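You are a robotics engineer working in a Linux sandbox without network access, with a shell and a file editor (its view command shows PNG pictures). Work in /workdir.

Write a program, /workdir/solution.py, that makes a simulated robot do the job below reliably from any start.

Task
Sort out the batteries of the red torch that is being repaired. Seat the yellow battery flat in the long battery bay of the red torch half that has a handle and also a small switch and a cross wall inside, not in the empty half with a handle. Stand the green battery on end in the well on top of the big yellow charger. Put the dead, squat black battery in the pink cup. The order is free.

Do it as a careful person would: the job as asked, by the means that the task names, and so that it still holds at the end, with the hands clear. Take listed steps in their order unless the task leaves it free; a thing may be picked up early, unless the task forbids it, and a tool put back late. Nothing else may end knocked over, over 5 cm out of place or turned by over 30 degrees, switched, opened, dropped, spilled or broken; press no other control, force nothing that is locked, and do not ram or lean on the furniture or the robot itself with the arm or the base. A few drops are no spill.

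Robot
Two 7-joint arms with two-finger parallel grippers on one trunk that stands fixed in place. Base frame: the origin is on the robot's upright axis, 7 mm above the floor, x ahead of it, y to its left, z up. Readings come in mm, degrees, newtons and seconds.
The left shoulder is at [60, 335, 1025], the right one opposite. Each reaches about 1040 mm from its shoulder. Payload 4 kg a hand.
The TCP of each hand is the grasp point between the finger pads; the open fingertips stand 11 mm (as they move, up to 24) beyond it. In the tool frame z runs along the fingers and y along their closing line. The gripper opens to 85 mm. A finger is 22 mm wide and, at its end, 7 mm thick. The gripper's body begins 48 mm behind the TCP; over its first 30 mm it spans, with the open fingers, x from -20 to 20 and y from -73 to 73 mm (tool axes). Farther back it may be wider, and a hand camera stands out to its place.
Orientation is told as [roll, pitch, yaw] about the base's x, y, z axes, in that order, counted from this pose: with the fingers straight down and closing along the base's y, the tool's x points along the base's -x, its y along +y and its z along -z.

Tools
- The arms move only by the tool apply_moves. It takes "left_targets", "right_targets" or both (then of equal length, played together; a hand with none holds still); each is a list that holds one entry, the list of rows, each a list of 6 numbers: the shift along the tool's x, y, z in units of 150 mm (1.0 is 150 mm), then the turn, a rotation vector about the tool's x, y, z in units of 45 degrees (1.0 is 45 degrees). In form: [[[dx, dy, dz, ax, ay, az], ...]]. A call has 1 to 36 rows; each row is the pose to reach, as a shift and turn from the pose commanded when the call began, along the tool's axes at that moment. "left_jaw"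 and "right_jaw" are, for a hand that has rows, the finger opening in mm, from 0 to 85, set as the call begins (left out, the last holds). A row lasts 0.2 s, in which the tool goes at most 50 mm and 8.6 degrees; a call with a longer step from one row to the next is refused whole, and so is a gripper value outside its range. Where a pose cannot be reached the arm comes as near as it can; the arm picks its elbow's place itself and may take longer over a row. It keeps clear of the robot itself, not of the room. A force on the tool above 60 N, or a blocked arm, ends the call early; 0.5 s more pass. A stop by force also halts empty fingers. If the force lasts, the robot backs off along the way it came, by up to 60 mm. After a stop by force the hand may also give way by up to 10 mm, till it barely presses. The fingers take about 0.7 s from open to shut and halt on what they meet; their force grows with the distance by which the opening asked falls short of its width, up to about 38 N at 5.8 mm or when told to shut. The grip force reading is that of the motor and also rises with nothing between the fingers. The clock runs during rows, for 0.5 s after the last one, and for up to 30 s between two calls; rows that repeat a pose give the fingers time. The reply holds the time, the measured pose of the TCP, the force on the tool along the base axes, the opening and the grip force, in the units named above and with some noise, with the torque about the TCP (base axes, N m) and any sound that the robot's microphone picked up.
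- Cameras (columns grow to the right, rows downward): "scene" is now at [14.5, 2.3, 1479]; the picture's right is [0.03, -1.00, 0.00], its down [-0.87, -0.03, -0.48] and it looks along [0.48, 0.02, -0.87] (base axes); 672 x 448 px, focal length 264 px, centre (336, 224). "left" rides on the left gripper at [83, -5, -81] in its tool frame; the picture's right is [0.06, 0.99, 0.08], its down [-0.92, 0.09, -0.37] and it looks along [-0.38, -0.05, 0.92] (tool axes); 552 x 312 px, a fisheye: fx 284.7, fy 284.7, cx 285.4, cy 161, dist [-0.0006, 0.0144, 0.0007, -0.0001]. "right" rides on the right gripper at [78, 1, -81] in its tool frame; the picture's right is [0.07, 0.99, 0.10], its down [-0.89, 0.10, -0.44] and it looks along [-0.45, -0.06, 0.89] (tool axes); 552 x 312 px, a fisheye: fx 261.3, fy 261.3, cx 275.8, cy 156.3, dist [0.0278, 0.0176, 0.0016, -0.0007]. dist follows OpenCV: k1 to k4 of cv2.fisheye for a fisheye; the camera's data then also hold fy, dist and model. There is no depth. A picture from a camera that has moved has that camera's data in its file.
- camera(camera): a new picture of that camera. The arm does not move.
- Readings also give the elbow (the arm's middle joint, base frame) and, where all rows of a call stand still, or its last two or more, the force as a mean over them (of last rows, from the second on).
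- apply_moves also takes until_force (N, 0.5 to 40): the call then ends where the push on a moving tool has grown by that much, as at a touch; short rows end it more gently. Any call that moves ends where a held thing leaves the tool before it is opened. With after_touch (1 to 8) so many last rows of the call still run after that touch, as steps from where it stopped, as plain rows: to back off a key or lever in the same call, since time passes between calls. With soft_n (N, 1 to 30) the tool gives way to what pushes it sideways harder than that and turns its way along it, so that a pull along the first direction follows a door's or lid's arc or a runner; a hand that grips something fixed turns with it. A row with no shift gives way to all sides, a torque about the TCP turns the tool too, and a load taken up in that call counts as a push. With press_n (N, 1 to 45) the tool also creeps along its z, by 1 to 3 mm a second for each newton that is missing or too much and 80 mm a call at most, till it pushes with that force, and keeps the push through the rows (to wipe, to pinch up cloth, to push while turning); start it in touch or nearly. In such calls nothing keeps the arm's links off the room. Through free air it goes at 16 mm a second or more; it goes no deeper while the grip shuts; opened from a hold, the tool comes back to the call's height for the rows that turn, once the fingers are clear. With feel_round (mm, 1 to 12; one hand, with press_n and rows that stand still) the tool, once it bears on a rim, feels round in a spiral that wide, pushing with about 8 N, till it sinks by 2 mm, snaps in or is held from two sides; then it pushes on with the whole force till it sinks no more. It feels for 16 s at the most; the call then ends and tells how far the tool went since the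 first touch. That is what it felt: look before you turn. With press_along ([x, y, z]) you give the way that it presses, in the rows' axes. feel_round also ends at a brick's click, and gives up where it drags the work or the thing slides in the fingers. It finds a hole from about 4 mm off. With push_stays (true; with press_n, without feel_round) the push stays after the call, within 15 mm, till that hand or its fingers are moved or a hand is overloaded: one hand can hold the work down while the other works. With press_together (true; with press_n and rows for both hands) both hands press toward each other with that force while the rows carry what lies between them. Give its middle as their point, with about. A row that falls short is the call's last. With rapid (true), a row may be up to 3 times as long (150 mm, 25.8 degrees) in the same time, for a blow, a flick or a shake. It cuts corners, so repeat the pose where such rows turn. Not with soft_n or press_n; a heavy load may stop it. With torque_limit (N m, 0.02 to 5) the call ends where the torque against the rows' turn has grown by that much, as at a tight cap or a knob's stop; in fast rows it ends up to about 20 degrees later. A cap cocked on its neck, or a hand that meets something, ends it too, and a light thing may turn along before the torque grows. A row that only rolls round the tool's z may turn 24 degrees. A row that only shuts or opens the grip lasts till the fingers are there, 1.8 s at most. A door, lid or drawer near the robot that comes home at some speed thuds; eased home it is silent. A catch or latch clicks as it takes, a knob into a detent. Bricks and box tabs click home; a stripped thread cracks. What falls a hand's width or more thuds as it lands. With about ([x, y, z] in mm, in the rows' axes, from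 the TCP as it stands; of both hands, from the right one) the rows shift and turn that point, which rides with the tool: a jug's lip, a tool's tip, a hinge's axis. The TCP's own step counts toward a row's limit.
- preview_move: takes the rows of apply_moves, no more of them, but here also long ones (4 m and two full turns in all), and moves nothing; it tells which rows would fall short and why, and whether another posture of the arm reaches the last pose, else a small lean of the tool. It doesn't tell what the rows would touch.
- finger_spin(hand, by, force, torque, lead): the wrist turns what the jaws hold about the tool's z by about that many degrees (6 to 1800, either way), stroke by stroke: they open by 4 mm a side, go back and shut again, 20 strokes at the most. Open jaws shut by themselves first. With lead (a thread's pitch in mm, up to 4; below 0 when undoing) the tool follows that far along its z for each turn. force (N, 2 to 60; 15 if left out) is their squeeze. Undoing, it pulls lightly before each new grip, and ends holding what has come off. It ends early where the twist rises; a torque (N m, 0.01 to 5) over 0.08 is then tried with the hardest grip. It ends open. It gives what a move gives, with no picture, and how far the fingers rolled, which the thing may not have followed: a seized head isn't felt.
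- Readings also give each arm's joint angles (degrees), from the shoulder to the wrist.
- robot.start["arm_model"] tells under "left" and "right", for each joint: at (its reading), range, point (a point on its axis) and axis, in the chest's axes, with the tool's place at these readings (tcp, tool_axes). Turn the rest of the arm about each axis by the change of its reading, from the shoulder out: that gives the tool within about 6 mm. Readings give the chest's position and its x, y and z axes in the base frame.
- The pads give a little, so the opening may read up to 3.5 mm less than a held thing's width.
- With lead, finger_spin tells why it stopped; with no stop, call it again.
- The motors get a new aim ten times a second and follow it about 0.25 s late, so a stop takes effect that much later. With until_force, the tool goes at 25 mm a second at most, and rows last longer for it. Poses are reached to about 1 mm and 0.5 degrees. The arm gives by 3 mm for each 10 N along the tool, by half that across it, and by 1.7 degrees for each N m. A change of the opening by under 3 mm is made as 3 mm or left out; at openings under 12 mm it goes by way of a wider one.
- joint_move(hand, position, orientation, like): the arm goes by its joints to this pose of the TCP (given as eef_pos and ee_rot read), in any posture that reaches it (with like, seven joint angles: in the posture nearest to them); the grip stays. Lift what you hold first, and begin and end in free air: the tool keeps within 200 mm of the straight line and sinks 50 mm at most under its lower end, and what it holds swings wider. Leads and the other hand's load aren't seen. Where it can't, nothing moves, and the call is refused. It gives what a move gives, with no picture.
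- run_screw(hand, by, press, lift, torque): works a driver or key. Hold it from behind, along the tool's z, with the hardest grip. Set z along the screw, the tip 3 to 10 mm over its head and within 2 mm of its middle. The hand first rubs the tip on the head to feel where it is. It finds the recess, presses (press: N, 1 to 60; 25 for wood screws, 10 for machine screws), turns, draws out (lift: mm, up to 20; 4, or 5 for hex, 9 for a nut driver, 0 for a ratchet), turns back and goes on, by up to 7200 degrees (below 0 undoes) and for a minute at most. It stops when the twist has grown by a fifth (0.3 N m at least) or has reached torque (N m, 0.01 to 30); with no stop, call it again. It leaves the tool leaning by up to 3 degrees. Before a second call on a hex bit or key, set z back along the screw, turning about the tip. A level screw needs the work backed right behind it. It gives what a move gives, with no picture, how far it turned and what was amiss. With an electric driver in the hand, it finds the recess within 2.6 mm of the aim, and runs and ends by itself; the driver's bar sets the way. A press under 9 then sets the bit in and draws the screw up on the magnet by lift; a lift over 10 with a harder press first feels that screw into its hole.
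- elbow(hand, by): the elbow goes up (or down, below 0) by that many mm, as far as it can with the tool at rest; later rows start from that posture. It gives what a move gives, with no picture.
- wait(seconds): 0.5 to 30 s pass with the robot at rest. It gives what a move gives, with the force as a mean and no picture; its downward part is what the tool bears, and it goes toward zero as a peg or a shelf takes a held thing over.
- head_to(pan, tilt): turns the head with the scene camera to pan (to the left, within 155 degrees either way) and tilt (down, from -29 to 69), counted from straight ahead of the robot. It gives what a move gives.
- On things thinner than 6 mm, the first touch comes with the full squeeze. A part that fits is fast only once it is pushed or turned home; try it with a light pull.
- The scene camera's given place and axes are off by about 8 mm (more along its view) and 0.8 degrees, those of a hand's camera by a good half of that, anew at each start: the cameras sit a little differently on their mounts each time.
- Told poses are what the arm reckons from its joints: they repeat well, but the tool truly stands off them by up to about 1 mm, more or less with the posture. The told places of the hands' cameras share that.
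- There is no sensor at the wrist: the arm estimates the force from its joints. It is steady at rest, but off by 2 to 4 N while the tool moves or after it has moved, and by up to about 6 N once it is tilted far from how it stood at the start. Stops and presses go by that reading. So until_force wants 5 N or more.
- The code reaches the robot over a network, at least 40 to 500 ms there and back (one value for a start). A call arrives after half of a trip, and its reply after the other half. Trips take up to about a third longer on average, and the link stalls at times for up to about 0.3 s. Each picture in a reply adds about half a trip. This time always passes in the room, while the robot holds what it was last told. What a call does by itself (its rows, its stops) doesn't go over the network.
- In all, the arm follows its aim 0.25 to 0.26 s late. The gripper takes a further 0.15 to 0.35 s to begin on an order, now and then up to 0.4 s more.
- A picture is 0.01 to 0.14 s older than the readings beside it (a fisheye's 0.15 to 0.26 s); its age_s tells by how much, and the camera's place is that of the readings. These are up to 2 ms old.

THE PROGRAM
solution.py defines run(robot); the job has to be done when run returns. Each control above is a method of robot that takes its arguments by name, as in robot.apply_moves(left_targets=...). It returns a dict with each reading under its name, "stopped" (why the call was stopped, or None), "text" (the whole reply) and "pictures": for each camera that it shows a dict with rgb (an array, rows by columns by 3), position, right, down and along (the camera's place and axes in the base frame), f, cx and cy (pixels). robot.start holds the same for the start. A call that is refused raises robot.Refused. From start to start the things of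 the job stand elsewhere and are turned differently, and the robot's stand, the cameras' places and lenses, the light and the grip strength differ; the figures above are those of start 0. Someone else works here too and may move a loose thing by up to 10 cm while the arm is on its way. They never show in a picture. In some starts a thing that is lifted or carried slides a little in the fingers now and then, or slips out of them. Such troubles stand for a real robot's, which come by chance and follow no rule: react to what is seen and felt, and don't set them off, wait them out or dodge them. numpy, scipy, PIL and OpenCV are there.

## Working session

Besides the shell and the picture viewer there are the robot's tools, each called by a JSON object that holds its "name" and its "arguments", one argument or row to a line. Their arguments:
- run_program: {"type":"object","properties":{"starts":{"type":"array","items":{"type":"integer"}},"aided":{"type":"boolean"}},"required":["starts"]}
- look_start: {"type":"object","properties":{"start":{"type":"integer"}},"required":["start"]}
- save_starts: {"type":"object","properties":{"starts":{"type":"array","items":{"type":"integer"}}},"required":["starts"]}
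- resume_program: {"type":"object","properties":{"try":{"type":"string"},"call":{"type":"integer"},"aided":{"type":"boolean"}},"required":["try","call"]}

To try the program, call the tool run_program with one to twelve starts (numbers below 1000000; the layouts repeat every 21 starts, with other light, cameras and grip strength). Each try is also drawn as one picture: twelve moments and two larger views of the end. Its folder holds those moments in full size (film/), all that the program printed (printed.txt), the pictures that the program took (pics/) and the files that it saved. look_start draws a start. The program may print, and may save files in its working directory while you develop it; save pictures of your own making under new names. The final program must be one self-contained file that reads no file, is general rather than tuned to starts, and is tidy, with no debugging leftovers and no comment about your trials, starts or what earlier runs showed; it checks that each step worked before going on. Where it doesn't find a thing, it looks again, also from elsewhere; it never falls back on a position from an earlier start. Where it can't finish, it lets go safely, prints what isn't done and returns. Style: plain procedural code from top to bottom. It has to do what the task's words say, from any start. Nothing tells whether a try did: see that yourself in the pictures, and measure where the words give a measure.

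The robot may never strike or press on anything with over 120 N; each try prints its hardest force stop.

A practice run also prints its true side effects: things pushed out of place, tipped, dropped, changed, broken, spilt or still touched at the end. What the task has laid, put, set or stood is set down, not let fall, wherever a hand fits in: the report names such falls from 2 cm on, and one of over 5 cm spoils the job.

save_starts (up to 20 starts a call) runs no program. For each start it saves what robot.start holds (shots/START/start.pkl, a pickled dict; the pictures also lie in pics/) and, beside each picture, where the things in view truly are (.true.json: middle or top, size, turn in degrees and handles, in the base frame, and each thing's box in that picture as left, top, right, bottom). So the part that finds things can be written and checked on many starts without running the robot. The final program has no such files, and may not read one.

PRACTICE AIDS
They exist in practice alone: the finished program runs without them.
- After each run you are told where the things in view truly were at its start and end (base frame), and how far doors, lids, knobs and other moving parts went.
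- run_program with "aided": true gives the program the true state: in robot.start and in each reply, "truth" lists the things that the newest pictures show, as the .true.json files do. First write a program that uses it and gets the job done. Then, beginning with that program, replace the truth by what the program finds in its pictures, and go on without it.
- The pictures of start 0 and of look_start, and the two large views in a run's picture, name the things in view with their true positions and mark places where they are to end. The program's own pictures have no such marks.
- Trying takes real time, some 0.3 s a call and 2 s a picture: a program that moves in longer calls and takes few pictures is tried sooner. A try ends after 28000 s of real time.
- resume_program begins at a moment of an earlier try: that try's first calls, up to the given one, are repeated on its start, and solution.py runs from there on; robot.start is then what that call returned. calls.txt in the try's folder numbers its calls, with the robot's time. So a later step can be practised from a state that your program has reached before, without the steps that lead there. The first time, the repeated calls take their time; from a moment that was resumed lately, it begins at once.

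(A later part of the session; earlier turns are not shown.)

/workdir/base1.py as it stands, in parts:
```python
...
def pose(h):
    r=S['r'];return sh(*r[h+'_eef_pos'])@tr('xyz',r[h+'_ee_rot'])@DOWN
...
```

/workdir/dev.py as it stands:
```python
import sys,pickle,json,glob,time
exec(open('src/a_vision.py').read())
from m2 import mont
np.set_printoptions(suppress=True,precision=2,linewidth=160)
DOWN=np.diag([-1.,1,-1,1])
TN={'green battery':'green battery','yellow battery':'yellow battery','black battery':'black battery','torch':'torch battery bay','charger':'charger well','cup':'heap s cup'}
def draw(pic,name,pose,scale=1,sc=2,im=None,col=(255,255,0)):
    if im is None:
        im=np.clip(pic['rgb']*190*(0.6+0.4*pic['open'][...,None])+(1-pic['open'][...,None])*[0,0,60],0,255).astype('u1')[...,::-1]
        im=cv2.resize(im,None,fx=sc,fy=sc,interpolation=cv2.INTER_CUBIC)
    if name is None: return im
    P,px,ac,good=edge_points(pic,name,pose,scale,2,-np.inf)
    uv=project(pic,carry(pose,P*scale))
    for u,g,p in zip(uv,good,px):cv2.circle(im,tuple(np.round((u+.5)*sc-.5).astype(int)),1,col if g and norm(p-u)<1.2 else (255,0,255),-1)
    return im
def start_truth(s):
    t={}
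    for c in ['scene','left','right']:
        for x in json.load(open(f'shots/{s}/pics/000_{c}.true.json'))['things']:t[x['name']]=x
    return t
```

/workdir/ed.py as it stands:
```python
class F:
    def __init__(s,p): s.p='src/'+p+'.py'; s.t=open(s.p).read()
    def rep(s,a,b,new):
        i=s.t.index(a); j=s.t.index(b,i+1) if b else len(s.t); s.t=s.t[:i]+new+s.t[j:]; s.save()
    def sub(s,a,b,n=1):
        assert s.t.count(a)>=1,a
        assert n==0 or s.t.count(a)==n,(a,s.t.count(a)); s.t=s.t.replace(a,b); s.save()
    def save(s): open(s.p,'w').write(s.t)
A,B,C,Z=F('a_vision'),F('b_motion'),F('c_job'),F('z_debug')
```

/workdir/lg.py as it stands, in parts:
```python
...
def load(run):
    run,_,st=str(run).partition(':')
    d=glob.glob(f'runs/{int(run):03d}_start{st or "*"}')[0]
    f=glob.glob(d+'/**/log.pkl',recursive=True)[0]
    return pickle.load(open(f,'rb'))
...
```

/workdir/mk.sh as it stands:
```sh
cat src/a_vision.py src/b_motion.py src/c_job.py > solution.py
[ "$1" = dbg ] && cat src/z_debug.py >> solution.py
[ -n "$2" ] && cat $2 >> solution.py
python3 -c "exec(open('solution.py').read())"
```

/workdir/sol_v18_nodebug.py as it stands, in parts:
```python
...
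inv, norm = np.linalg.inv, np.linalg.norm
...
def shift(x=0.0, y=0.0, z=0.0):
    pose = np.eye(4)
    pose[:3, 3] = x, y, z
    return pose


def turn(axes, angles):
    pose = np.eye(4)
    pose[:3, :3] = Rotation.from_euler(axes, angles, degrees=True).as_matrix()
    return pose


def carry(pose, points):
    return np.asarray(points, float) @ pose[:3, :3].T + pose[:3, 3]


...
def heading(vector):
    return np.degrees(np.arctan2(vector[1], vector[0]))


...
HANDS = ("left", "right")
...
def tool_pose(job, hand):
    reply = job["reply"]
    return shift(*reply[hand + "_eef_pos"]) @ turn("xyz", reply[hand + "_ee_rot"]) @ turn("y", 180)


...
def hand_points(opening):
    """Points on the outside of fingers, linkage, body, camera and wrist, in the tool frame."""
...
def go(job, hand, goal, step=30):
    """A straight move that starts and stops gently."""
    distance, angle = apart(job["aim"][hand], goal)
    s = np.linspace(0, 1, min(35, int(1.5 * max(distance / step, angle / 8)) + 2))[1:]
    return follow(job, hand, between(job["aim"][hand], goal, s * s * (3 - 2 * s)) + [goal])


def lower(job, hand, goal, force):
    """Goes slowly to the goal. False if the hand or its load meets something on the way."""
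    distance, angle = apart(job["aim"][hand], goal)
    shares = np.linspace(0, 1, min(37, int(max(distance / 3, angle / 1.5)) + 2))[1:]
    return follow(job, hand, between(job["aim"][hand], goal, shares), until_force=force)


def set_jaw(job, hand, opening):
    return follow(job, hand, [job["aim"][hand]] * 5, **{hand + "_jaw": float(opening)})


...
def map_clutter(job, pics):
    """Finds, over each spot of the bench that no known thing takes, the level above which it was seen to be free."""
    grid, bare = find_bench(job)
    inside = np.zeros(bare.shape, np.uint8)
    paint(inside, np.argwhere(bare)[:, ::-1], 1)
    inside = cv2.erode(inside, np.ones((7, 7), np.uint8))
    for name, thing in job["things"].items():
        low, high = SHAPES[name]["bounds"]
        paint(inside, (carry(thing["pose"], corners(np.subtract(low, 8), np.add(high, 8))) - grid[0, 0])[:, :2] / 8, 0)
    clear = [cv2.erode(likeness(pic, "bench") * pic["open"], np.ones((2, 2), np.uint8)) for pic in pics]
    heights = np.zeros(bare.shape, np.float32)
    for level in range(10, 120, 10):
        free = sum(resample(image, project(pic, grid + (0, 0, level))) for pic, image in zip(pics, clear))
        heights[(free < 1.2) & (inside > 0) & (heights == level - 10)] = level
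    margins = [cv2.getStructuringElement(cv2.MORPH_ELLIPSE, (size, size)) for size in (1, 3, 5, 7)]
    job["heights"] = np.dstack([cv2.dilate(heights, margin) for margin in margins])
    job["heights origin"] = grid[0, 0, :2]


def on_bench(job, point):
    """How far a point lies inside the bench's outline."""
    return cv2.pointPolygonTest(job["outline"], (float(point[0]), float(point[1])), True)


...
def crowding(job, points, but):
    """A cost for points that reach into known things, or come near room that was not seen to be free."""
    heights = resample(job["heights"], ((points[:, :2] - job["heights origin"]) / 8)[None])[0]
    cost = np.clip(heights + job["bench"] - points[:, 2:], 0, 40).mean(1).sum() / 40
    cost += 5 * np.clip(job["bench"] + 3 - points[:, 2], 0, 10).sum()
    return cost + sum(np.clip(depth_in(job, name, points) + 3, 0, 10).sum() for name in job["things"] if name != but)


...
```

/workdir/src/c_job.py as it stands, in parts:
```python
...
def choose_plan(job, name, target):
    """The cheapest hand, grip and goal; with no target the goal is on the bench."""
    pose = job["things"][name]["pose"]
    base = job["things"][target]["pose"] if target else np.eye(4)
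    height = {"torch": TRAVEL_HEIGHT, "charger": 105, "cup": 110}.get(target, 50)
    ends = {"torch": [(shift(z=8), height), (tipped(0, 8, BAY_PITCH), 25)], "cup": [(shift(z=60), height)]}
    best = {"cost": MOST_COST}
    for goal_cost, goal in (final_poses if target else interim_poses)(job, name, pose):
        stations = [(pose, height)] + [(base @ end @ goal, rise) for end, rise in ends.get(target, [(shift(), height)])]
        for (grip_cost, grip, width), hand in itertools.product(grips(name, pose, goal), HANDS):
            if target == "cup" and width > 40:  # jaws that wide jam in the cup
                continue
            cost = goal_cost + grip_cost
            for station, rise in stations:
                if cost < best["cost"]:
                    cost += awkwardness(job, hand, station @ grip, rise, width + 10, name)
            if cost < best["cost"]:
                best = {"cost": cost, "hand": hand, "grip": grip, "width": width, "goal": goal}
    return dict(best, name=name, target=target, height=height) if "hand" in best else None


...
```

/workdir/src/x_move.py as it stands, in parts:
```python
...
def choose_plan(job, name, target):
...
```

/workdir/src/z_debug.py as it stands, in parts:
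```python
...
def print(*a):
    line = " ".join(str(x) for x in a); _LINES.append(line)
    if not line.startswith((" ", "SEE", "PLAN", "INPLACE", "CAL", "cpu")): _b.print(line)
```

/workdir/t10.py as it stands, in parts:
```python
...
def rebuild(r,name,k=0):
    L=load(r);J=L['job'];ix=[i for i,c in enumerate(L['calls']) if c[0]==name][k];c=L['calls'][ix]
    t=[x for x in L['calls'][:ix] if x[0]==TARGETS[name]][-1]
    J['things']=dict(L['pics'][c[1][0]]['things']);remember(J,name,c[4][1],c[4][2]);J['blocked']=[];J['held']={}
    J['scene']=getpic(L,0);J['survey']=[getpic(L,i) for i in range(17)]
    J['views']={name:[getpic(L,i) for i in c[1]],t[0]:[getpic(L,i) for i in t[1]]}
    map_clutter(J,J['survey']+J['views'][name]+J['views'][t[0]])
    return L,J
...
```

```bash
cd /workdir && cat > /tmp/m.py <<'EOF'
exec(open('lg.py').read())
L=load('23:50')
for i,e in enumerate(L['pics']):
    d={t['name']:t.get('centre') for t in e['truth'] or [] if t['name'] in('fan motor','motor shaft')}
    if d and i>30: print(i,d,e['stack'][:2])
EOF
python3 /tmp/m.py | cut -c1-150
```

```text
31 {'fan motor': [658.0, -132.0, 813.0]} ['view_spot', 'locate']
32 {'motor shaft': [636.0, -198.0, 798.0], 'fan motor': [658.0, -132.0, 813.0]} ['view_spot', 'locate']
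33 {'motor shaft': [636.0, -198.0, 798.0]} ['view_spot', 'locate']
34 {'motor shaft': [636.0, -198.0, 798.0], 'fan motor': [658.0, -132.0, 813.0]} ['take_up']
37 {'fan motor': [658.0, -132.0, 813.0]} ['view_spot', 'locate']
40 {'motor shaft': [636.0, -198.0, 798.0]} ['view_spot', 'locate']
41 {'motor shaft': [636.0, -198.0, 798.0]} ['view_spot', 'locate']
42 {'motor shaft': [636.0, -198.0, 798.0]} ['take_up']
46 {'motor shaft': [640.0, -184.0, 814.0], 'fan motor': [663.0, -117.0, 809.0]} ['view_spot', 'locate']
47 {'motor shaft': [640.0, -184.0, 814.0]} ['view_spot', 'locate']
48 {'motor shaft': [640.0, -184.0, 814.0]} ['take_up']
55 {'fan motor': [663.0, -117.0, 809.0]} ['view_spot', 'locate']
```

```bash
cd /workdir && awk '/SEE black/{f=1} f' runs/023_start50/full.txt | head -26 | cut -c1-190; python3 lg.py 23:50 1.2 41 42 43 46
```

```text
SEE black battery [40, 41] [ 534.  -306.   785.6] (0.809, <[ 547.7 -317.1  779.6] yaw-16.6 upz+ lean0.0>, 0.983)
PLAN None
PLAN {cost:10.9, hand:right, grip:<[ 9.   0.  13.7] yaw0.0 upz- lean30.0>, width:47, goal:<[ 592.7 -272.1  785.6] yaw120.0 upx+ lean0.0>, name:black battery, target:None, height:50}
  mv c207 t412.2 set_jaw<cross r [ 487.7 -354.1  925. ] e[0.  0.1 0.2] 0.2 j[ -6  13   0 119  -5  28  13] F[-1.9, 0.1, 0.9] w61.2   
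  mv c208 t416.8 cross<travel r [ 556.3 -319.6  919.4] e[-0.3 -0.5 -0.1] 0.3 j[ -3  54   0  51  -7 103 -13] F[1.2, 0.2, -1.8] w61.2   
  mv c209 t422.5 lower<cross r [ 556.3 -319.6  845.9] e[0.1 0.1 0.2] 0.3 j[ -2  58   0  55  -7  95 -11] F[1.2, -0.1, -1.7] w61.2   
     truth 42 black b [ 549 -317  779] -106 0; heap s  [ 557 -544  766] -107 
   THERE black battery p42 True 56/80 55/80 45/80 55/80 57/80 d[ 0.3 -0.3  0.8] r0.2 <[ 548.  -317.3  780.4] yaw-16.4 upz+ lean0.0>
  mv c212 t428.2 lower<take_up r [ 556.6 -319.9  794. ] e[-0.1 -0.  -0.1] 0.1 j[ -2  62   0  57  -7  89 -11] F[-2.1, -0.3, -3.3] w61.2   
  mv c213 t430.3 set_jaw<take_up r [ 556.6 -319.9  794. ] e[ 0.  -0.   0.1] 0.1 j[ -2  62   0  57  -7  89 -11] F[-1.6, -0.4, -3.3] w46.8   
  mv c214 t431.7 go<cross r [ 556.6 -319.9  843.2] e[ 0.2 -0.  -0. ] 0.1 j[ -2  58   0  55  -7  94 -11] F[-1.2, 0.2, -5.1] w46.8   
  mv c215 t434.4 cross<travel r [ 565.3 -305.4  860.3] e[ 0.1 -0.1  0.4] 0.1 j[ 11  47   1  72  12  75 -49] F[-1.2, -0.9, -4.0] w46.8   
  mv c216 t437.1 cross<travel r [ 574.2 -284.1  859.5] e[ 0.  -0.   0.4] 0.4 j[ 21  37   2  97  33  46 -83] F[0.4, 0.6, -2.4] w46.8   
  mv c217 t439.1 cross<travel r [ 580.4 -275.5  856.6] e[ 0.2 -0.5 -0.2] 0.2 j[  37   44   13   94   40   53 -107] F[0.2, -0.1, -1.7] w46.8   
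  mv c218 t441.5 cross<travel r [ 585.9 -260.2  844.6] e[-0.4  0.  -0.6] 0.3 j[  50   55   21   97   54   54 -139] F[0.9, -0.2, -2.8] w46.8   
  mv c219 t443.9 lower<cross r [ 585.9 -260.2  819.6] e[0.3 0.3 0.1] 0.4 j[  51   58   22   96   54   53 -142] F[-0.6, 0.8, -2.6] w46.8   
     truth 43 black b [ 593 -273  812] -150 91; heap s  [ 557 -544  766] -107 
  mv c222 t446.4 go<bring_over r [ 585.9 -260.2  819.6] e[0.2 0.3 0.1] 0.3 j[  51   58   22   96   54   53 -142] F[-0.6, 0.7, -2.5] w46.8   
  mv c223 t449.2 lower<put_on_bench r [ 585.9 -260.2  791.6] e[-1.3 -0.8  4. ] 0.7 j[  51   61   22   97   55   50 -144] F[0.5, -1.4, -2.5] w46.8 FALSE stopped in row 10 (right hand): TOUCH 
  mv c225 t452.7 set_jaw<let_go r [ 584.6 -261.   795.6] e[0.7 0.6 0.4] 0.5 j[  51   61   22   96   54   51 -143] F[-0.5, -1.4, -2.4] w61.2   
SEE cup [44, 45] [ 557.1 -544.2  762.6] (0.907, <[ 557.  -544.3  762.6] yaw-0.3 upz+ lean0.0>, 1)
INPLACE black battery False (0, 1, 0.474)
SEE black battery [46, 47] [ 592.2 -272.2  786.9] (0.905, <[ 591.6 -271.6  785.6] yaw-59.4 upx+ lean0.0>, 1.01)
PLAN {cost:1.88, hand:right, grip:<[33.4  0.  -0. ] yaw-90.0 upy+ lean0.0>, width:34, goal:<[ 0.  0. 27.] yaw-120.0 upx+ lean0.0>, name:black battery, target:cup, height:110}
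  mv c241 t481.0 set_jaw<cross r [ 548.6 -322.6  925. ] e[ 0.2 -0.   0.1] 0.2 j[ -1  20  -1 109  -3  31  10] F[0.0, 1.5, -0.3] w48.4   
  mv c242 t483.5 cross<travel r [ 591.6 -271.6  919. ] e[ 0.  -0.3 -0.4] 0.2 j[ 5 36  0 78  0 64 24] F[1.1, -0.7, -2.2] w48.4   
```

View /workdir/v/a.png

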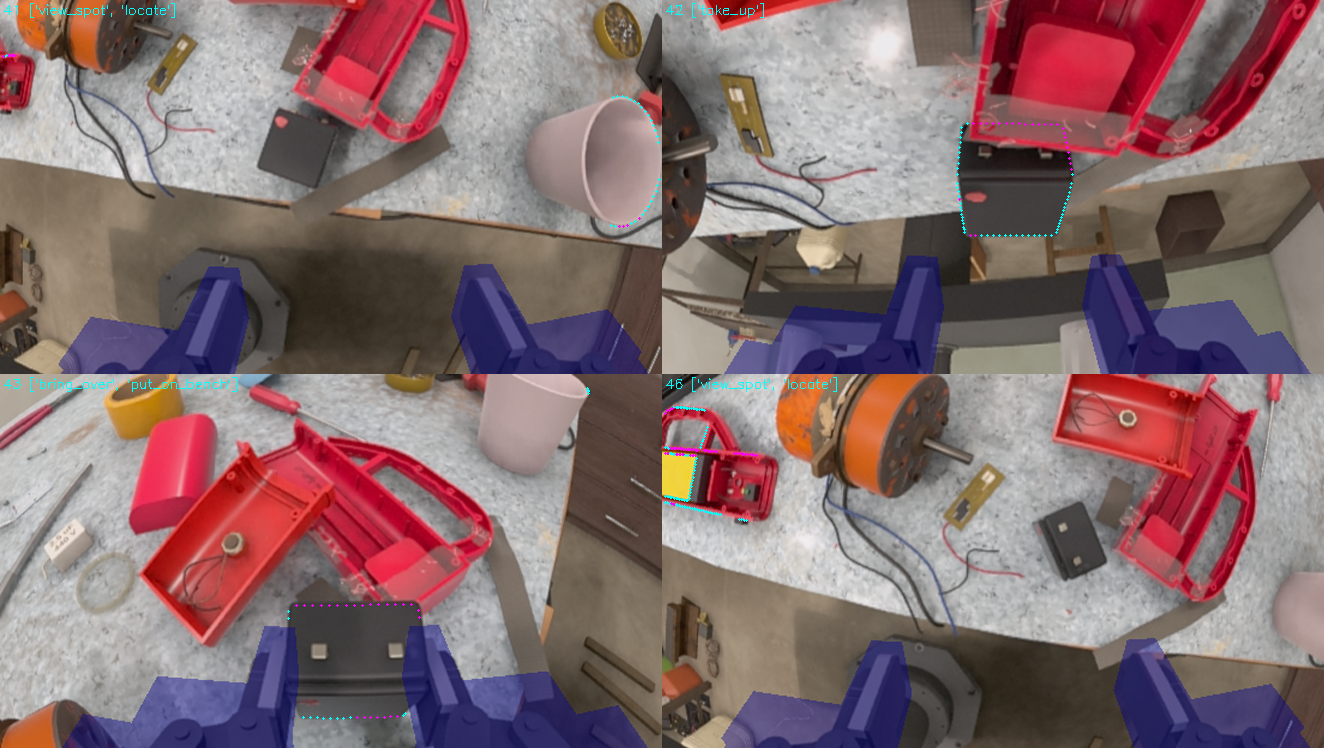

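```bash
cd /workdir && cat > src/x_obs.py <<'EOF'
def run(robot):
    np.set_printoptions(suppress=True, precision=1)
    job = {"robot": robot, "reply": robot.start, "things": {}}
    job["aim"] = {hand: tool_pose(job, hand) for hand in HANDS}
    h = "right"
    def obs(s):
        r2 = robot.camera(camera="scene")
        print(s, job["reply"]["right_force"], {t["name"][:9]: t.get("centre") for t in r2["truth"] if t["name"] in ("fan motor", "motor shaft")})
    obs("start")
    lower(job, h, shift(z=-25) @ job["aim"][h], 12); obs("25 down")
    lower(job, h, shift(z=-28) @ job["aim"][h], 6); obs("down")
    set_jaw(job, h, 61); obs("open")
    go(job, h, shift(z=100) @ job["aim"][h]); obs("off")
EOF
bash mk.sh no src/x_obs.py
```

```text
(no output)
```

{"name": "resume_program", "arguments": {
  "try": "023_start50",
  "call": 218,
  "aided": true
}}

```text
start 50: the program ran to its end; ended at 451 s after 9 calls; force stops 0; side effects: none; picture: runs/024_start50/film.png
truly, at the start (base frame, mm): yellow battery middle [610.0, -264.0, 777.0], turned -17.0 degrees; torch battery bay top [621.0, 99.0, 766.0], turned -95.0 degrees; green battery middle [629.0, 256.0, 777.0], turned -5.0 degrees; charger well top [670.0, 514.0, 792.0], turned 129.0 degrees; tool stand middle [1304.0, 152.0, 788.0], turned 31.0 degrees; black battery middle [549.0, -317.0, 779.0], turned -106.0 degrees; heap s cup top [557.0, -544.0, 766.0], turned -107.0 degrees; torch case middle [641.0, 76.0, 775.0], turned -95.0 degrees; red wire middle [569.0, -206.0, 763.0]; motor shaft middle [636.0, -198.0, 798.0], turned to 0.0 degrees (shut 0.0, open 360.0); motor cable middle [562.0, -130.0, 763.0]; motor lead middle [574.0, -138.0, 766.0]; motor lead middle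 [564.0, -116.0, 763.0]; fan motor middle [658.0, -132.0, 813.0], turned -108.0 degrees; mains cable middle [497.0, -327.0, 743.0]; torch strap middle [530.0, -375.0, 762.0], its own corners [[575.0, -427.0, 763.0], [504.0, -311.0, 763.0], [487.0, -321.0, 759.0], [557.0, -437.0, 763.0]], 100% lying open
truly, at the end (base frame, mm): yellow battery middle [621.0, 101.0, 782.0], turned -95.0 degrees; torch battery bay top [621.0, 100.0, 766.0], turned -95.0 degrees; green battery middle [670.0, 514.0, 840.0], turned -41.0 degrees; charger well top [670.0, 514.0, 792.0], turned 129.0 degrees; tool stand middle [1304.0, 152.0, 788.0], turned 31.0 degrees; black battery middle [592.0, -275.0, 787.0], turned -154.0 degrees; heap s cup top [557.0, -544.0, 766.0], turned -107.0 degrees; motor shaft middle [641.0, -183.0, 814.0], turned to 0.0 degrees (shut 0.0, open 360.0); red wire middle [569.0, -206.0, 763.0]; black wire middle [560.0, -201.0, 763.0]; torn strap end middle [626.0, -313.0, 762.0], its own corners [[604.0, -317.0, 762.0], [642.0, -329.0, 762.0], [648.0, -309.0, 762.0], [610.0, -297.0, 762.0]], 100% lying open; charging board middle [617.0, -200.0, 764.0], turned -33.0 degrees; torch head middle [688.0, -309.0, 789.0], turned -99.0 degrees; torch cover middle [655.0, -392.0, 775.0], turned -25.0 degrees; fan motor middle [663.0, -117.0, 809.0], turned -109.0 degrees; motor lead middle [573.0, -135.0, 764.0]
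truly, parts that move: motor shaft turns from 0 (shut) to 360 (open) degrees: 0 at the start, 0 to 0 on the way, 0 at the end; charger switch slides from 0 (shut) to 12 (open) mm: 0 at the start, 0 to 0 on the way, 0 at the end; carton flap turns from 0 (shut) to 150 (open) degrees: -0 at the start, -0 to -0 on the way, -0 at the end; tool drawer slides from 0 (shut) to 260 (open) mm: -0 at the start, -0 to -0 on the way, -0 at the end
start [0.9, -0.2, -2.8] {'motor sha': [636.0, -198.0, 798.0], 'fan motor': [658.0, -132.0, 813.0]}
25 down [-0.6, 0.8, -2.5] {'motor sha': [636.0, -198.0, 798.0]}
down [-1.0, 0.1, -3.6] {'motor sha': [636.0, -198.0, 798.0]}
open [-0.1, 0.7, -0.3] {'motor sha': [641.0, -183.0, 814.0]}
off [-1.3, 0.0, -0.8] {'motor sha': [641.0, -183.0, 814.0], 'fan motor': [663.0, -117.0, 809.0]}
```

```bash
cd /workdir && cat t15.py; cat lg.py | head -30; grep -h "target:None" runs/023_*/full.txt runs/019_*/full.txt | sed -E 's/PLAN .cost:([0-9.]+), hand:(\w+), grip:<.*\] (yaw[-0-9.]+) \S+ (lean[0-9.]+)>, width.*goal:<(.*) up.*/\1 \2 \3 \4 \5/'
```

```text
sys_argv=None
import sys
args=sys.argv[1:];sys.argv=['x','black battery']
exec(open('t10.py').read())
def path(hand,a,b,points,z):
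    first,last=raised(a,points,z),raised(b,points,z)
    s=joints_for(hand,first,strain(hand,a,50)[1]);e=joints_for(hand,last,strain(hand,b,last[2,3]-b[2,3])[1])
    W=[s]+waypoints(hand,s,e,points,z)+[e]
    return [pose_at(hand,j) for u,v in zip(W,W[1:]) for j in np.linspace(u,v,10)],W
def two(r):
    L,J=rebuild(r,name);p=choose_plan(J,name,None);pose=J['things'][name]['pose']
    P=np.vstack([hand_points(47),carry(inv(p['grip']),corners(*SHAPES[name]['bounds']))])
    mid=shift(z=65)@between(pose@p['grip'],p['goal']@p['grip'],[.6])[0]
    T0,W0=path(p['hand'],pose@p['grip'],mid,P,J['bench']+50)
    T,W=path(p['hand'],mid,shift(z=25)@p['goal']@p['grip'],P,J['bench']+50);T=T0+T
    m=[t for e in L['pics'] for t in e['truth'] or [] if t['name']=='fan motor'][0]
    M=inv(shift(*m['centre'])@turn('z',m['yaw']));h=np.array(m['size'])/2
    D=np.array([(lambda q:np.hypot(np.maximum(abs(q[:,0])-h[0],0),np.maximum(np.hypot(q[:,1],q[:,2])-h[1],0)))(carry(M@t,P)) for t in T+[p['goal']@p['grip']]]);cl=D.min(1);k=cl.argmin()
    G=np.vstack([carry(t,np.vstack([P,hand_points(61)])) for t in T+[p['goal']@p['grip']]]);X={t['name']:t for e in L['pics'][:40] for t in e['truth'] or [] if 'size' in t and 'centre' in t}
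    near={n:int(norm(np.maximum(abs(carry(inv(shift(*x['centre'])@turn('z',x['yaw'])),G))-np.array(x['size'])/2,0),axis=1).min()) for n,x in X.items() if 'battery' not in n}
    return f"{r} cost {p['cost']:.0f} d{(p['goal']-pose)[:2,3]} e{on_bench(J,p['goal'][:,3]):.0f} {W[-1].astype(int)} "+str({n[-10:]:d for n,d in near.items() if d<12})
    edge=[on_bench(J,(t@inv(p['grip']))[:,3]) for t in T]
    return f"{r} cost {p['cost']:.0f} d{(p['goal']-pose)[:2,3]} clear {min(cl):.0f} at {k}/{len(T0)}/{len(T)} pt {P[D[k].argmin()].astype(int)} end {cl[-1]:.0f} yaw {m['yaw']} edge {edge[0]:.0f} {min(edge):.0f} {edge[-1]:.0f} zmax {max((t@inv(p['grip']))[2,3] for t in T)-J['bench']:.0f}"
with Pool(2) as P: print('\n'.join(P.map(two,args)))
import os
os.environ['OMP_NUM_THREADS']='1';os.environ['OPENBLAS_NUM_THREADS']='1'
exec(open('dev.py').read())
exec(open('src/b_motion.py').read()); exec(open('src/c_job.py').read())
def load(run):
    run,_,st=str(run).partition(':')
    d=glob.glob(f'runs/{int(run):03d}_start{st or "*"}')[0]
    f=glob.glob(d+'/**/log.pkl',recursive=True)[0]
    return pickle.load(open(f,'rb'))
def getpic(L,i,load_hidden=False):
    e=L['pics'][i]
    pic=develop(e['raw'],L['job']['fix'][e['camera']].copy())
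    if e['tool'] is not None: hide_fingers(pic,e['tool'],e['opening'])
    if load_hidden and e['camera'] in e['held']:
        name,hold=e['held'][e['camera']]; half=SHAPES[name]['half']+2.5
        paint(pic["open"], project(pic, patch(e['tool'] @ hold, -half, half)), 0)
    pic['id']=i
    return pic
def show(L,i,sc=2,gain=1):
    e=L['pics'][i];pic=getpic(L,i)
    im=draw(dict(pic,rgb=np.maximum(pic['rgb'],0)**0.7*gain),None,None,sc=sc)
    nxt=L['pics'][min(i+1,len(L['pics'])-1)]
    for n,t in e['things'].items():
        if e['camera'] in e['held'] and e['held'][e['camera']][0]==n:
            draw(pic,n,e['tool']@e['held'][e['camera']][1],t['scale'],sc,im)
        else: draw(pic,n,t['pose'],t['scale'],sc,im)
    cv2.putText(im,f"{i} {e['stack'][:2]}",(3,14),0,.45,(255,255,0),1)
    return im
if sys.argv[0]=='lg.py':
    L=load(sys.argv[1]); sc=float(sys.argv[2])
10.8 right yaw180.0 lean45.0 [ 553.8 -310.5  789.2] yaw150.0
9.65 right yaw0.0 lean30.0 [ 583.5 -117.9  788.7] yaw150.0
10.2 right yaw0.0 lean30.0 [ 612.1 -140.8  783.6] yaw150.0
10.3 right yaw0.0 lean30.0 [ 612.9 -241.4  779.3] yaw150.0
10.9 right yaw0.0 lean30.0 [ 592.7 -272.1  785.6] yaw120.0
8.97 right yaw0.0 lean30.0 [ 597.6 -130.4  784.3] yaw150.0
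11.2 right yaw0.0 lean35.0 [ 577.7 -171.6  781.1] yaw150.0
10.7 right yaw0.0 lean25.0 [ 612.8 -176.   789.5] yaw120.0
9.89 right yaw0.0 lean25.0 [ 623.1 -162.1  789.5] yaw150.0
11.2 right yaw0.0 lean25.0 [ 504.7 -288.6  779.5] yaw120.0
11.5 right yaw0.0 lean35.0 [ 572.8 -146.9  780.2] yaw150.0
11.4 right yaw0.0 lean30.0 [ 570.7 -133.8  780.2] yaw150.0
11.8 right yaw0.0 lean30.0 [ 569.6 -133.1  780.2] yaw150.0
10.4 right yaw0.0 lean25.0 [ 621.7 -225.1  774.3] yaw120.0
19.2 right yaw0.0 lean25.0 [ 629.2 -173.2  784.1] yaw150.0
11.7 right yaw0.0 lean30.0 [ 583.1 -118.8  789. ] yaw150.0
13 right yaw0.0 lean30.0 [ 577.8 -118.7  789. ] yaw150.0
10.9 right yaw0.0 lean25.0 [ 625.1 -136.   785.8] yaw150.0
11.2 right yaw0.0 lean30.0 [ 641.4 -232.4  779.6] yaw150.0
8.7 right yaw0.0 lean30.0 [ 577.5 -287.4  784.4] yaw120.0
10.4 right yaw0.0 lean30.0 [ 612.  -144.4  784.3] yaw150.0
12.9 right yaw0.0 lean35.0 [ 577.1 -171.3  781. ] yaw150.0
14.3 right yaw0.0 lean25.0 [ 598.8 -176.5  790.2] yaw-90.0
8.69 right yaw180.0 lean45.0 [ 533.8 -258.8  779.8] yaw150.0
11.1 right yaw0.0 lean25.0 [ 607.3 -140.8  777.9] yaw120.0
8.88 right yaw0.0 lean30.0 [ 593.5 -170.5  776.4] yaw150.0
```

```bash
cd /workdir && cat t10.py | head -24; cat > t16.py <<'EOF'
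import sys
args=sys.argv[1:];sys.argv=['x','black battery']
exec(open('t10.py').read())
def dense(o):
    P=hand_points(o)[:68].reshape(4,17,3)[:,:9]
    Q=[a+(b-a)*s for r in P for a,b in zip(r,r[1:]) for s in np.linspace(0,1,6)]
    return np.vstack([Q,hand_points(o)])
def two(r):
    L,J=rebuild(r,name);p=choose_plan(J,name,None);pose=J['things'][name]['pose']
    m=[t for e in L['pics'] for t in e['truth'] or [] if t['name']=='fan motor'][0]
    M=inv(shift(*m['centre'])@turn('z',m['yaw']));h=np.array(m['size'])/2
    def cl(t,o):
        P=dense(o);q=carry(M@t,P);d=np.hypot(np.maximum(abs(q[:,0])-h[0],0),np.maximum(np.hypot(q[:,1],q[:,2])-h[1],0));return int(d.min()),P[d.argmin()].astype(int)
    t=p['goal']@p['grip']
    X={x['name']:x for e in L['pics'][:40] for x in e['truth'] or [] if 'size' in x and 'centre' in x}
    G=np.vstack([carry(u,dense(61)) for u in (t,pose@p['grip'])])
    near={n[-10:]:int(norm(np.maximum(abs(carry(inv(shift(*x['centre'])@turn('z',x['yaw'])),G))-np.array(x['size'])/2,0),axis=1).min()) for n,x in X.items() if n in('torch head','torch cover','plastic cup')}
    return f"{r} cost {p['cost']:.0f} d{(p['goal']-pose)[:2,3]} yaw{heading(p['goal'][:,2]):.0f} e{on_bench(J,p['goal'][:,3]):.0f} motor {cl(t,61)} {cl(t,55)[0]} crowd {crowding(J,carry(t,hand_points(57)),name):.1f} {crowding(J,carry(pose@p['grip'],hand_points(57)),name):.1f} { {n:d for n,d in near.items() if d<10} }"
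with Pool(2) as P: print('\n'.join(P.map(two,args)))
EOF
timeout 560 python3 t16.py 23:44 23:45 23:47 23:48 23:50 23:51 23:52 23:54 23:55 23:56 23:57 23:58 19:25 19:28 19:40 19:42
```

```text
exec(open('lg.py').read())
from multiprocessing import Pool
cv2.setNumThreads(1)
name=sys.argv[1]
def rebuild(r,name,k=0):
    L=load(r);J=L['job'];ix=[i for i,c in enumerate(L['calls']) if c[0]==name][k];c=L['calls'][ix]
    t=[x for x in L['calls'][:ix] if x[0]==TARGETS[name]][-1]
    J['things']=dict(L['pics'][c[1][0]]['things']);remember(J,name,c[4][1],c[4][2]);J['blocked']=[];J['held']={}
    J['scene']=getpic(L,0);J['survey']=[getpic(L,i) for i in range(17)]
    J['views']={name:[getpic(L,i) for i in c[1]],t[0]:[getpic(L,i) for i in t[1]]}
    map_clutter(J,J['survey']+J['views'][name]+J['views'][t[0]])
    return L,J
def one(r):
    r,_,k=r.partition('/');L,J=rebuild(r,name,int(k or 0));t=time.time()
    p=choose_plan(J,name,TARGETS[name]) or choose_plan(J,name,None);t=time.time()-t
    pose=J['things'][name]['pose'];a=pose@p['grip'];b=goal_of(J,p)@p['grip'];P=hand_points(p['width']+10)
    print(r,f"{t:.1f}s {p['cost']:.1f} {p['hand']} lean {np.degrees(np.arccos(-a[2,2])):.0f}/{np.degrees(np.arccos(-b[2,2])):.0f} wrist dir {heading(-a[:,2]):.0f}/{heading(-b[:,2]):.0f} d{(goal_of(J,p)-pose)[:2,3].round()} crowd {crowding(J,carry(a,P),name):.1f} {crowding(J,carry(b,P),name):.1f} strain",[np.round(strain(p['hand'],x,p['height']),1) for x in (a,b)],joints_for(p['hand'],b,strain(p['hand'],b,50)[1]).astype(int),flush=True)
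    c=pose[:2,3];y,x=np.meshgrid(c[1]+np.arange(260,-260,-1.),c[0]+np.arange(200,-200,-1.));g=np.stack([x,y,0*x+J['bench']],-1);o=J['heights origin']
    h=cv2.remap(J['heights'][...,0].copy(),((x-o[0])/8).astype('f4'),((y-o[1])/8).astype('f4'),cv2.INTER_NEAREST)
    pic=J['views'][name][0];rgb=np.clip(resample(pic['rgb'],project(pic,g))*200,0,255).astype('u1')[...,::-1]
    im=np.where(h[...,None]>0,(rgb*.5+cv2.applyColorMap((h*255/110).astype('u1'),cv2.COLORMAP_JET)*.5).astype('u1'),rgb).copy()
    for q in carry(b,P):
        if q[2]<J['bench']+125: cv2.circle(im,(int(c[1]+260-q[1]),int(c[0]+200-q[0])),3,(0,0,0),-1);cv2.circle(im,(int(c[1]+260-q[1]),int(c[0]+200-q[0])),2,cv2.applyColorMap(np.uint8([[min(255,(q[2]-J['bench'])*255/110)]]),cv2.COLORMAP_JET)[0,0].tolist(),-1)
    return im
23:44 cost 11 d[60. 60.] yaw150 e88 motor (8, array([-19,  67, -56])) 9 crowd 0.1 4.4 {'orch cover': 0}
23:45 cost 10 d[45. 60.] yaw150 e86 motor (4, array([-18, -66, -51])) 5 crowd 0.1 4.9 {'orch cover': 4}
23:47 cost 10 d[30. 60.] yaw150 e97 motor (12, array([ 19, -67, -56])) 14 crowd 0.0 4.4 {'orch cover': 5}
23:48 cost 10 d[45. 60.] yaw150 e94 motor (13, array([ 18, -66, -51])) 15 crowd 0.0 4.6 {'orch cover': 5}
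23:50 cost 11 d[45. 45.] yaw120 e95 motor (0, array([-19, -68, -61])) 0 crowd 1.8 5.3 {'orch cover': 5}
23:51 cost 10 d[30. 75.] yaw150 e98 motor (5, array([ 18, -66, -51])) 6 crowd 0.0 4.6 {'orch cover': 4}
23:52 cost 10 d[45. 60.] yaw150 e93 motor (4, array([-19, -67, -56])) 5 crowd 0.2 5.4 {'orch cover': 3, 'torch head': 4}
23:54 cost 11 d[15. 45.] yaw120 e83 motor (0, array([-19, -70, -70])) 0 crowd 1.4 2.7 {'orch cover': 7}
23:55 cost 11 d[30. 30.] yaw120 e91 motor (3, array([-20, -72, -80])) 3 crowd 0.1 3.6 {'orch cover': 2}
23:56 cost 9 d[45. 60.] yaw150 e87 motor (19, array([-19, -70, -70])) 20 crowd 0.0 5.1 {'orch cover': 3, 'torch head': 4}
23:57 cost 10 d[15. 45.] yaw120 e82 motor (0, array([-20, -72, -80])) 0 crowd 1.0 2.6 {'orch cover': 7}
23:58 cost 19 d[15. 60.] yaw150 e100 motor (19, array([ 18, -64, -42])) 21 crowd 6.5 3.5 {'orch cover': 6}
19:25 cost 11 d[30. 60.] yaw150 e95 motor (13, array([ 18, -66, -51])) 15 crowd 0.0 3.2 {'orch cover': 7}
19:28 cost 11 d[45. 60.] yaw150 e89 motor (9, array([ 19, -67, -56])) 10 crowd 0.4 4.0 {'orch cover': 5}
19:40 cost 11 d[15. 45.] yaw120 e93 motor (0, array([-19, -70, -70])) 0 crowd 1.7 3.2 {'orch cover': 6}
19:42 cost 9 d[45. 60.] yaw150 e98 motor (8, array([ 19, -68, -61])) 9 crowd 0.1 3.4 {'orch cover': 5}
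```

```bash
cd /workdir && cp -r src src_v23 && cat > /tmp/e.py <<'EOF'
from ed import *
C.sub('''            cost = goal_cost + grip_cost
''','''            cost = goal_cost + grip_cost
            if target is None:  # the place is free to choose, so leave the jaws ample room to open
                cost += 2 * crowding(job, carry(goal @ grip, hand_points(width + 20)), name)
''')
EOF
PYTHONPATH=. python3 /tmp/e.py; time timeout 560 python3 t16.py 23:44 23:45 23:47 23:48 23:50 23:51 23:52 23:54 23:55 23:56 23:57 23:58 19:25 19:28 19:40 19:42
```

```text
23:44 cost 12 d[60. 60.] yaw150 e88 motor (8, array([-19,  67, -56])) 9 crowd 0.1 4.4 {'orch cover': 0}
23:45 cost 11 d[45. 60.] yaw150 e86 motor (4, array([-18, -66, -51])) 5 crowd 0.1 4.9 {'orch cover': 4}
23:47 cost 10 d[30. 60.] yaw150 e97 motor (12, array([ 19, -67, -56])) 14 crowd 0.0 4.4 {'orch cover': 5}
23:48 cost 10 d[45. 60.] yaw150 e94 motor (13, array([ 18, -66, -51])) 15 crowd 0.0 4.6 {'orch cover': 5}
23:50 cost 12 d[45. 60.] yaw150 e94 motor (15, array([ 18, -64, -42])) 17 crowd 0.0 5.3 {'orch cover': 5}
23:51 cost 10 d[30. 60.] yaw150 e97 motor (16, array([ 19, -67, -56])) 17 crowd 0.0 4.6 {'orch cover': 4}
23:52 cost 11 d[45. 60.] yaw150 e93 motor (4, array([-19, -67, -56])) 5 crowd 0.2 5.4 {'orch cover': 3, 'torch head': 4}
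23:54 cost 11 d[30. 60.] yaw150 e100 motor (10, array([ 19, -67, -56])) 11 crowd 0.0 2.7 {'orch cover': 7}
23:55 cost 12 d[30. 30.] yaw120 e91 motor (3, array([-20, -72, -80])) 3 crowd 0.1 3.6 {'orch cover': 2}
23:56 cost 9 d[45. 60.] yaw150 e87 motor (19, array([-19, -70, -70])) 20 crowd 0.0 5.1 {'orch cover': 3, 'torch head': 4}
23:57 cost 11 d[15. 75.] yaw150 e85 motor (11, array([ 18, -62, -33])) 14 crowd 0.0 2.6 {'orch cover': 7}
23:58 cost 28 d[15. 45.] yaw180 e98 motor (61, array([ 18, -62, -33])) 62 crowd 3.9 3.5 {'orch cover': 6}
19:25 cost 11 d[30. 60.] yaw150 e95 motor (13, array([ 18, -66, -51])) 15 crowd 0.0 3.2 {'orch cover': 7}
19:28 cost 12 d[45. 45.] yaw150 e88 motor (21, array([ 19, -68, -61])) 22 crowd 0.3 4.0 {'orch cover': 5}
19:40 cost 17 d[15. 45.] yaw120 e93 motor (0, array([-19, -70, -70])) 0 crowd 1.7 3.2 {'orch cover': 6}
19:42 cost 9 d[45. 60.] yaw150 e98 motor (8, array([ 19, -68, -61])) 9 crowd 0.1 3.4 {'orch cover': 5}
real	0m23.731s
user	0m37.861s
sys	0m8.384s
```

```bash
cd /workdir && sed -n 25,40p t10.py; python3 t10.py "black battery" 23:58 19:40 23:55
```

```text
if __name__=='__main__' and sys.argv[0]=='t10.py':
    with Pool(2) as P: mont(P.map(one,sys.argv[2:]),'v/a.png',3)
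19:40 1.5s 16.8 right lean 25/65 wrist dir -5/120 d[15. 45.] crowd 3.2 1.7 strain [array([0.5, 0. ]), array([0.9, 0. ])] [  48   71    0   68   60   81 -141]
23:58 1.6s 28.2 right lean 25/65 wrist dir -4/180 d[15. 45.] crowd 3.5 3.9 strain [array([1.6, 0. ]), array([  6.1, -40. ])] [  -1   70  -40  129  154   91 -149]
23:55 1.4s 11.9 right lean 25/65 wrist dir -25/120 d[30. 30.] crowd 3.6 0.1 strain [array([0., 0.]), array([ 2.3, 40. ])] [  72   70   40  108   38   38 -144]
```

View /workdir/v/a.png

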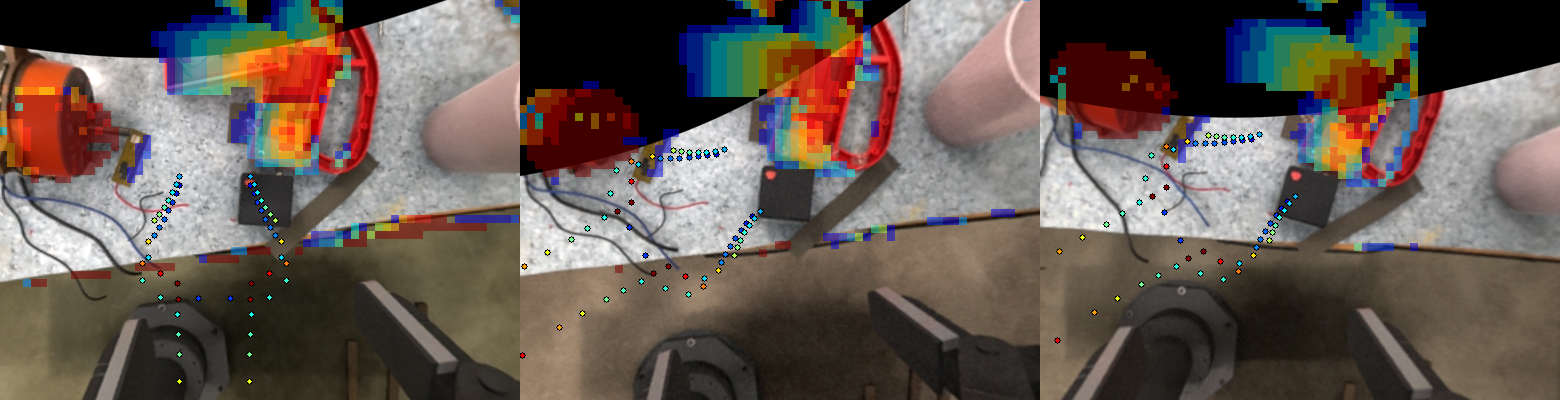

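```bash
cd /workdir && cat > /tmp/e.py <<'EOF'
from ed import *
B.sub("inside = cv2.erode(inside, np.ones((7, 7), np.uint8))","inside = cv2.erode(inside, np.ones((11, 11), np.uint8))")
EOF
PYTHONPATH=. python3 /tmp/e.py; timeout 560 python3 t16.py 23:44 23:45 23:52 23:55 23:58 19:24 19:29 19:30 19:31 19:34 19:40 16:26 16:27 16:32 16:35 16:36 16:37 16:38 16:39 | sed -E 's/, array\(\[[^]]*\]\)//'
```

```text
23:44 cost 12 d[60. 60.] yaw150 e88 motor (8) 9 crowd 0.1 4.4 {'orch cover': 0}
23:45 cost 11 d[45. 60.] yaw150 e86 motor (4) 5 crowd 0.1 4.9 {'orch cover': 4}
23:52 cost 11 d[45. 60.] yaw150 e93 motor (4) 5 crowd 0.2 5.4 {'orch cover': 3, 'torch head': 4}
23:55 cost 12 d[30. 30.] yaw120 e91 motor (3) 3 crowd 0.1 3.6 {'orch cover': 2}
23:58 cost 13 d[15. 45.] yaw150 e98 motor (30) 32 crowd 0.0 3.5 {'orch cover': 6}
19:24 cost 13 d[45. 75.] yaw180 e94 motor (21) 23 crowd 0.0 6.3 {'orch cover': 5}
19:29 cost 9 d[30. 30.] yaw120 e92 motor (3) 3 crowd 0.1 4.6 {'orch cover': 5}
19:30 cost 12 d[45. 60.] yaw150 e89 motor (7) 8 crowd 0.1 5.5 {'orch cover': 5}
19:31 cost 14 d[45. 60.] yaw150 e86 motor (4) 5 crowd 0.2 7.7 {'orch cover': 3, 'torch head': 4}
19:34 cost 11 d[60. 60.] yaw150 e95 motor (8) 9 crowd 0.3 3.9 {'orch cover': 0}
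19:40 cost 11 d[15. 60.] yaw150 e95 motor (20) 22 crowd 0.0 3.2 {'orch cover': 6}
16:26 cost 10 d[30. 60.] yaw150 e86 motor (12) 13 crowd 0.0 4.3 {'orch cover': 5}
16:27 cost 10 d[45. 60.] yaw150 e93 motor (12) 14 crowd 0.0 4.2 {'orch cover': 5}
16:32 cost 12 d[30. 60.] yaw150 e85 motor (20) 22 crowd 0.0 6.9 {'orch cover': 4, 'torch head': 6}
16:35 cost 11 d[45. 60.] yaw150 e95 motor (18) 19 crowd 0.0 7.0 {'orch cover': 4, 'torch head': 4}
16:36 cost 12 d[30. 60.] yaw150 e85 motor (13) 14 crowd 0.0 3.4 {'orch cover': 7}
16:37 cost 12 d[30. 60.] yaw150 e88 motor (10) 11 crowd 0.0 3.0 {'orch cover': 6}
16:38 cost 10 d[45. 60.] yaw150 e96 motor (7) 8 crowd 0.0 5.0 {'orch cover': 5}
16:39 cost 15 d[30. 60.] yaw150 e70 motor (10) 11 crowd 0.1 3.3 {'orch cover': 6}
```

```bash
cd /workdir && bash mk.sh dbg
```

```text
(no output)
```

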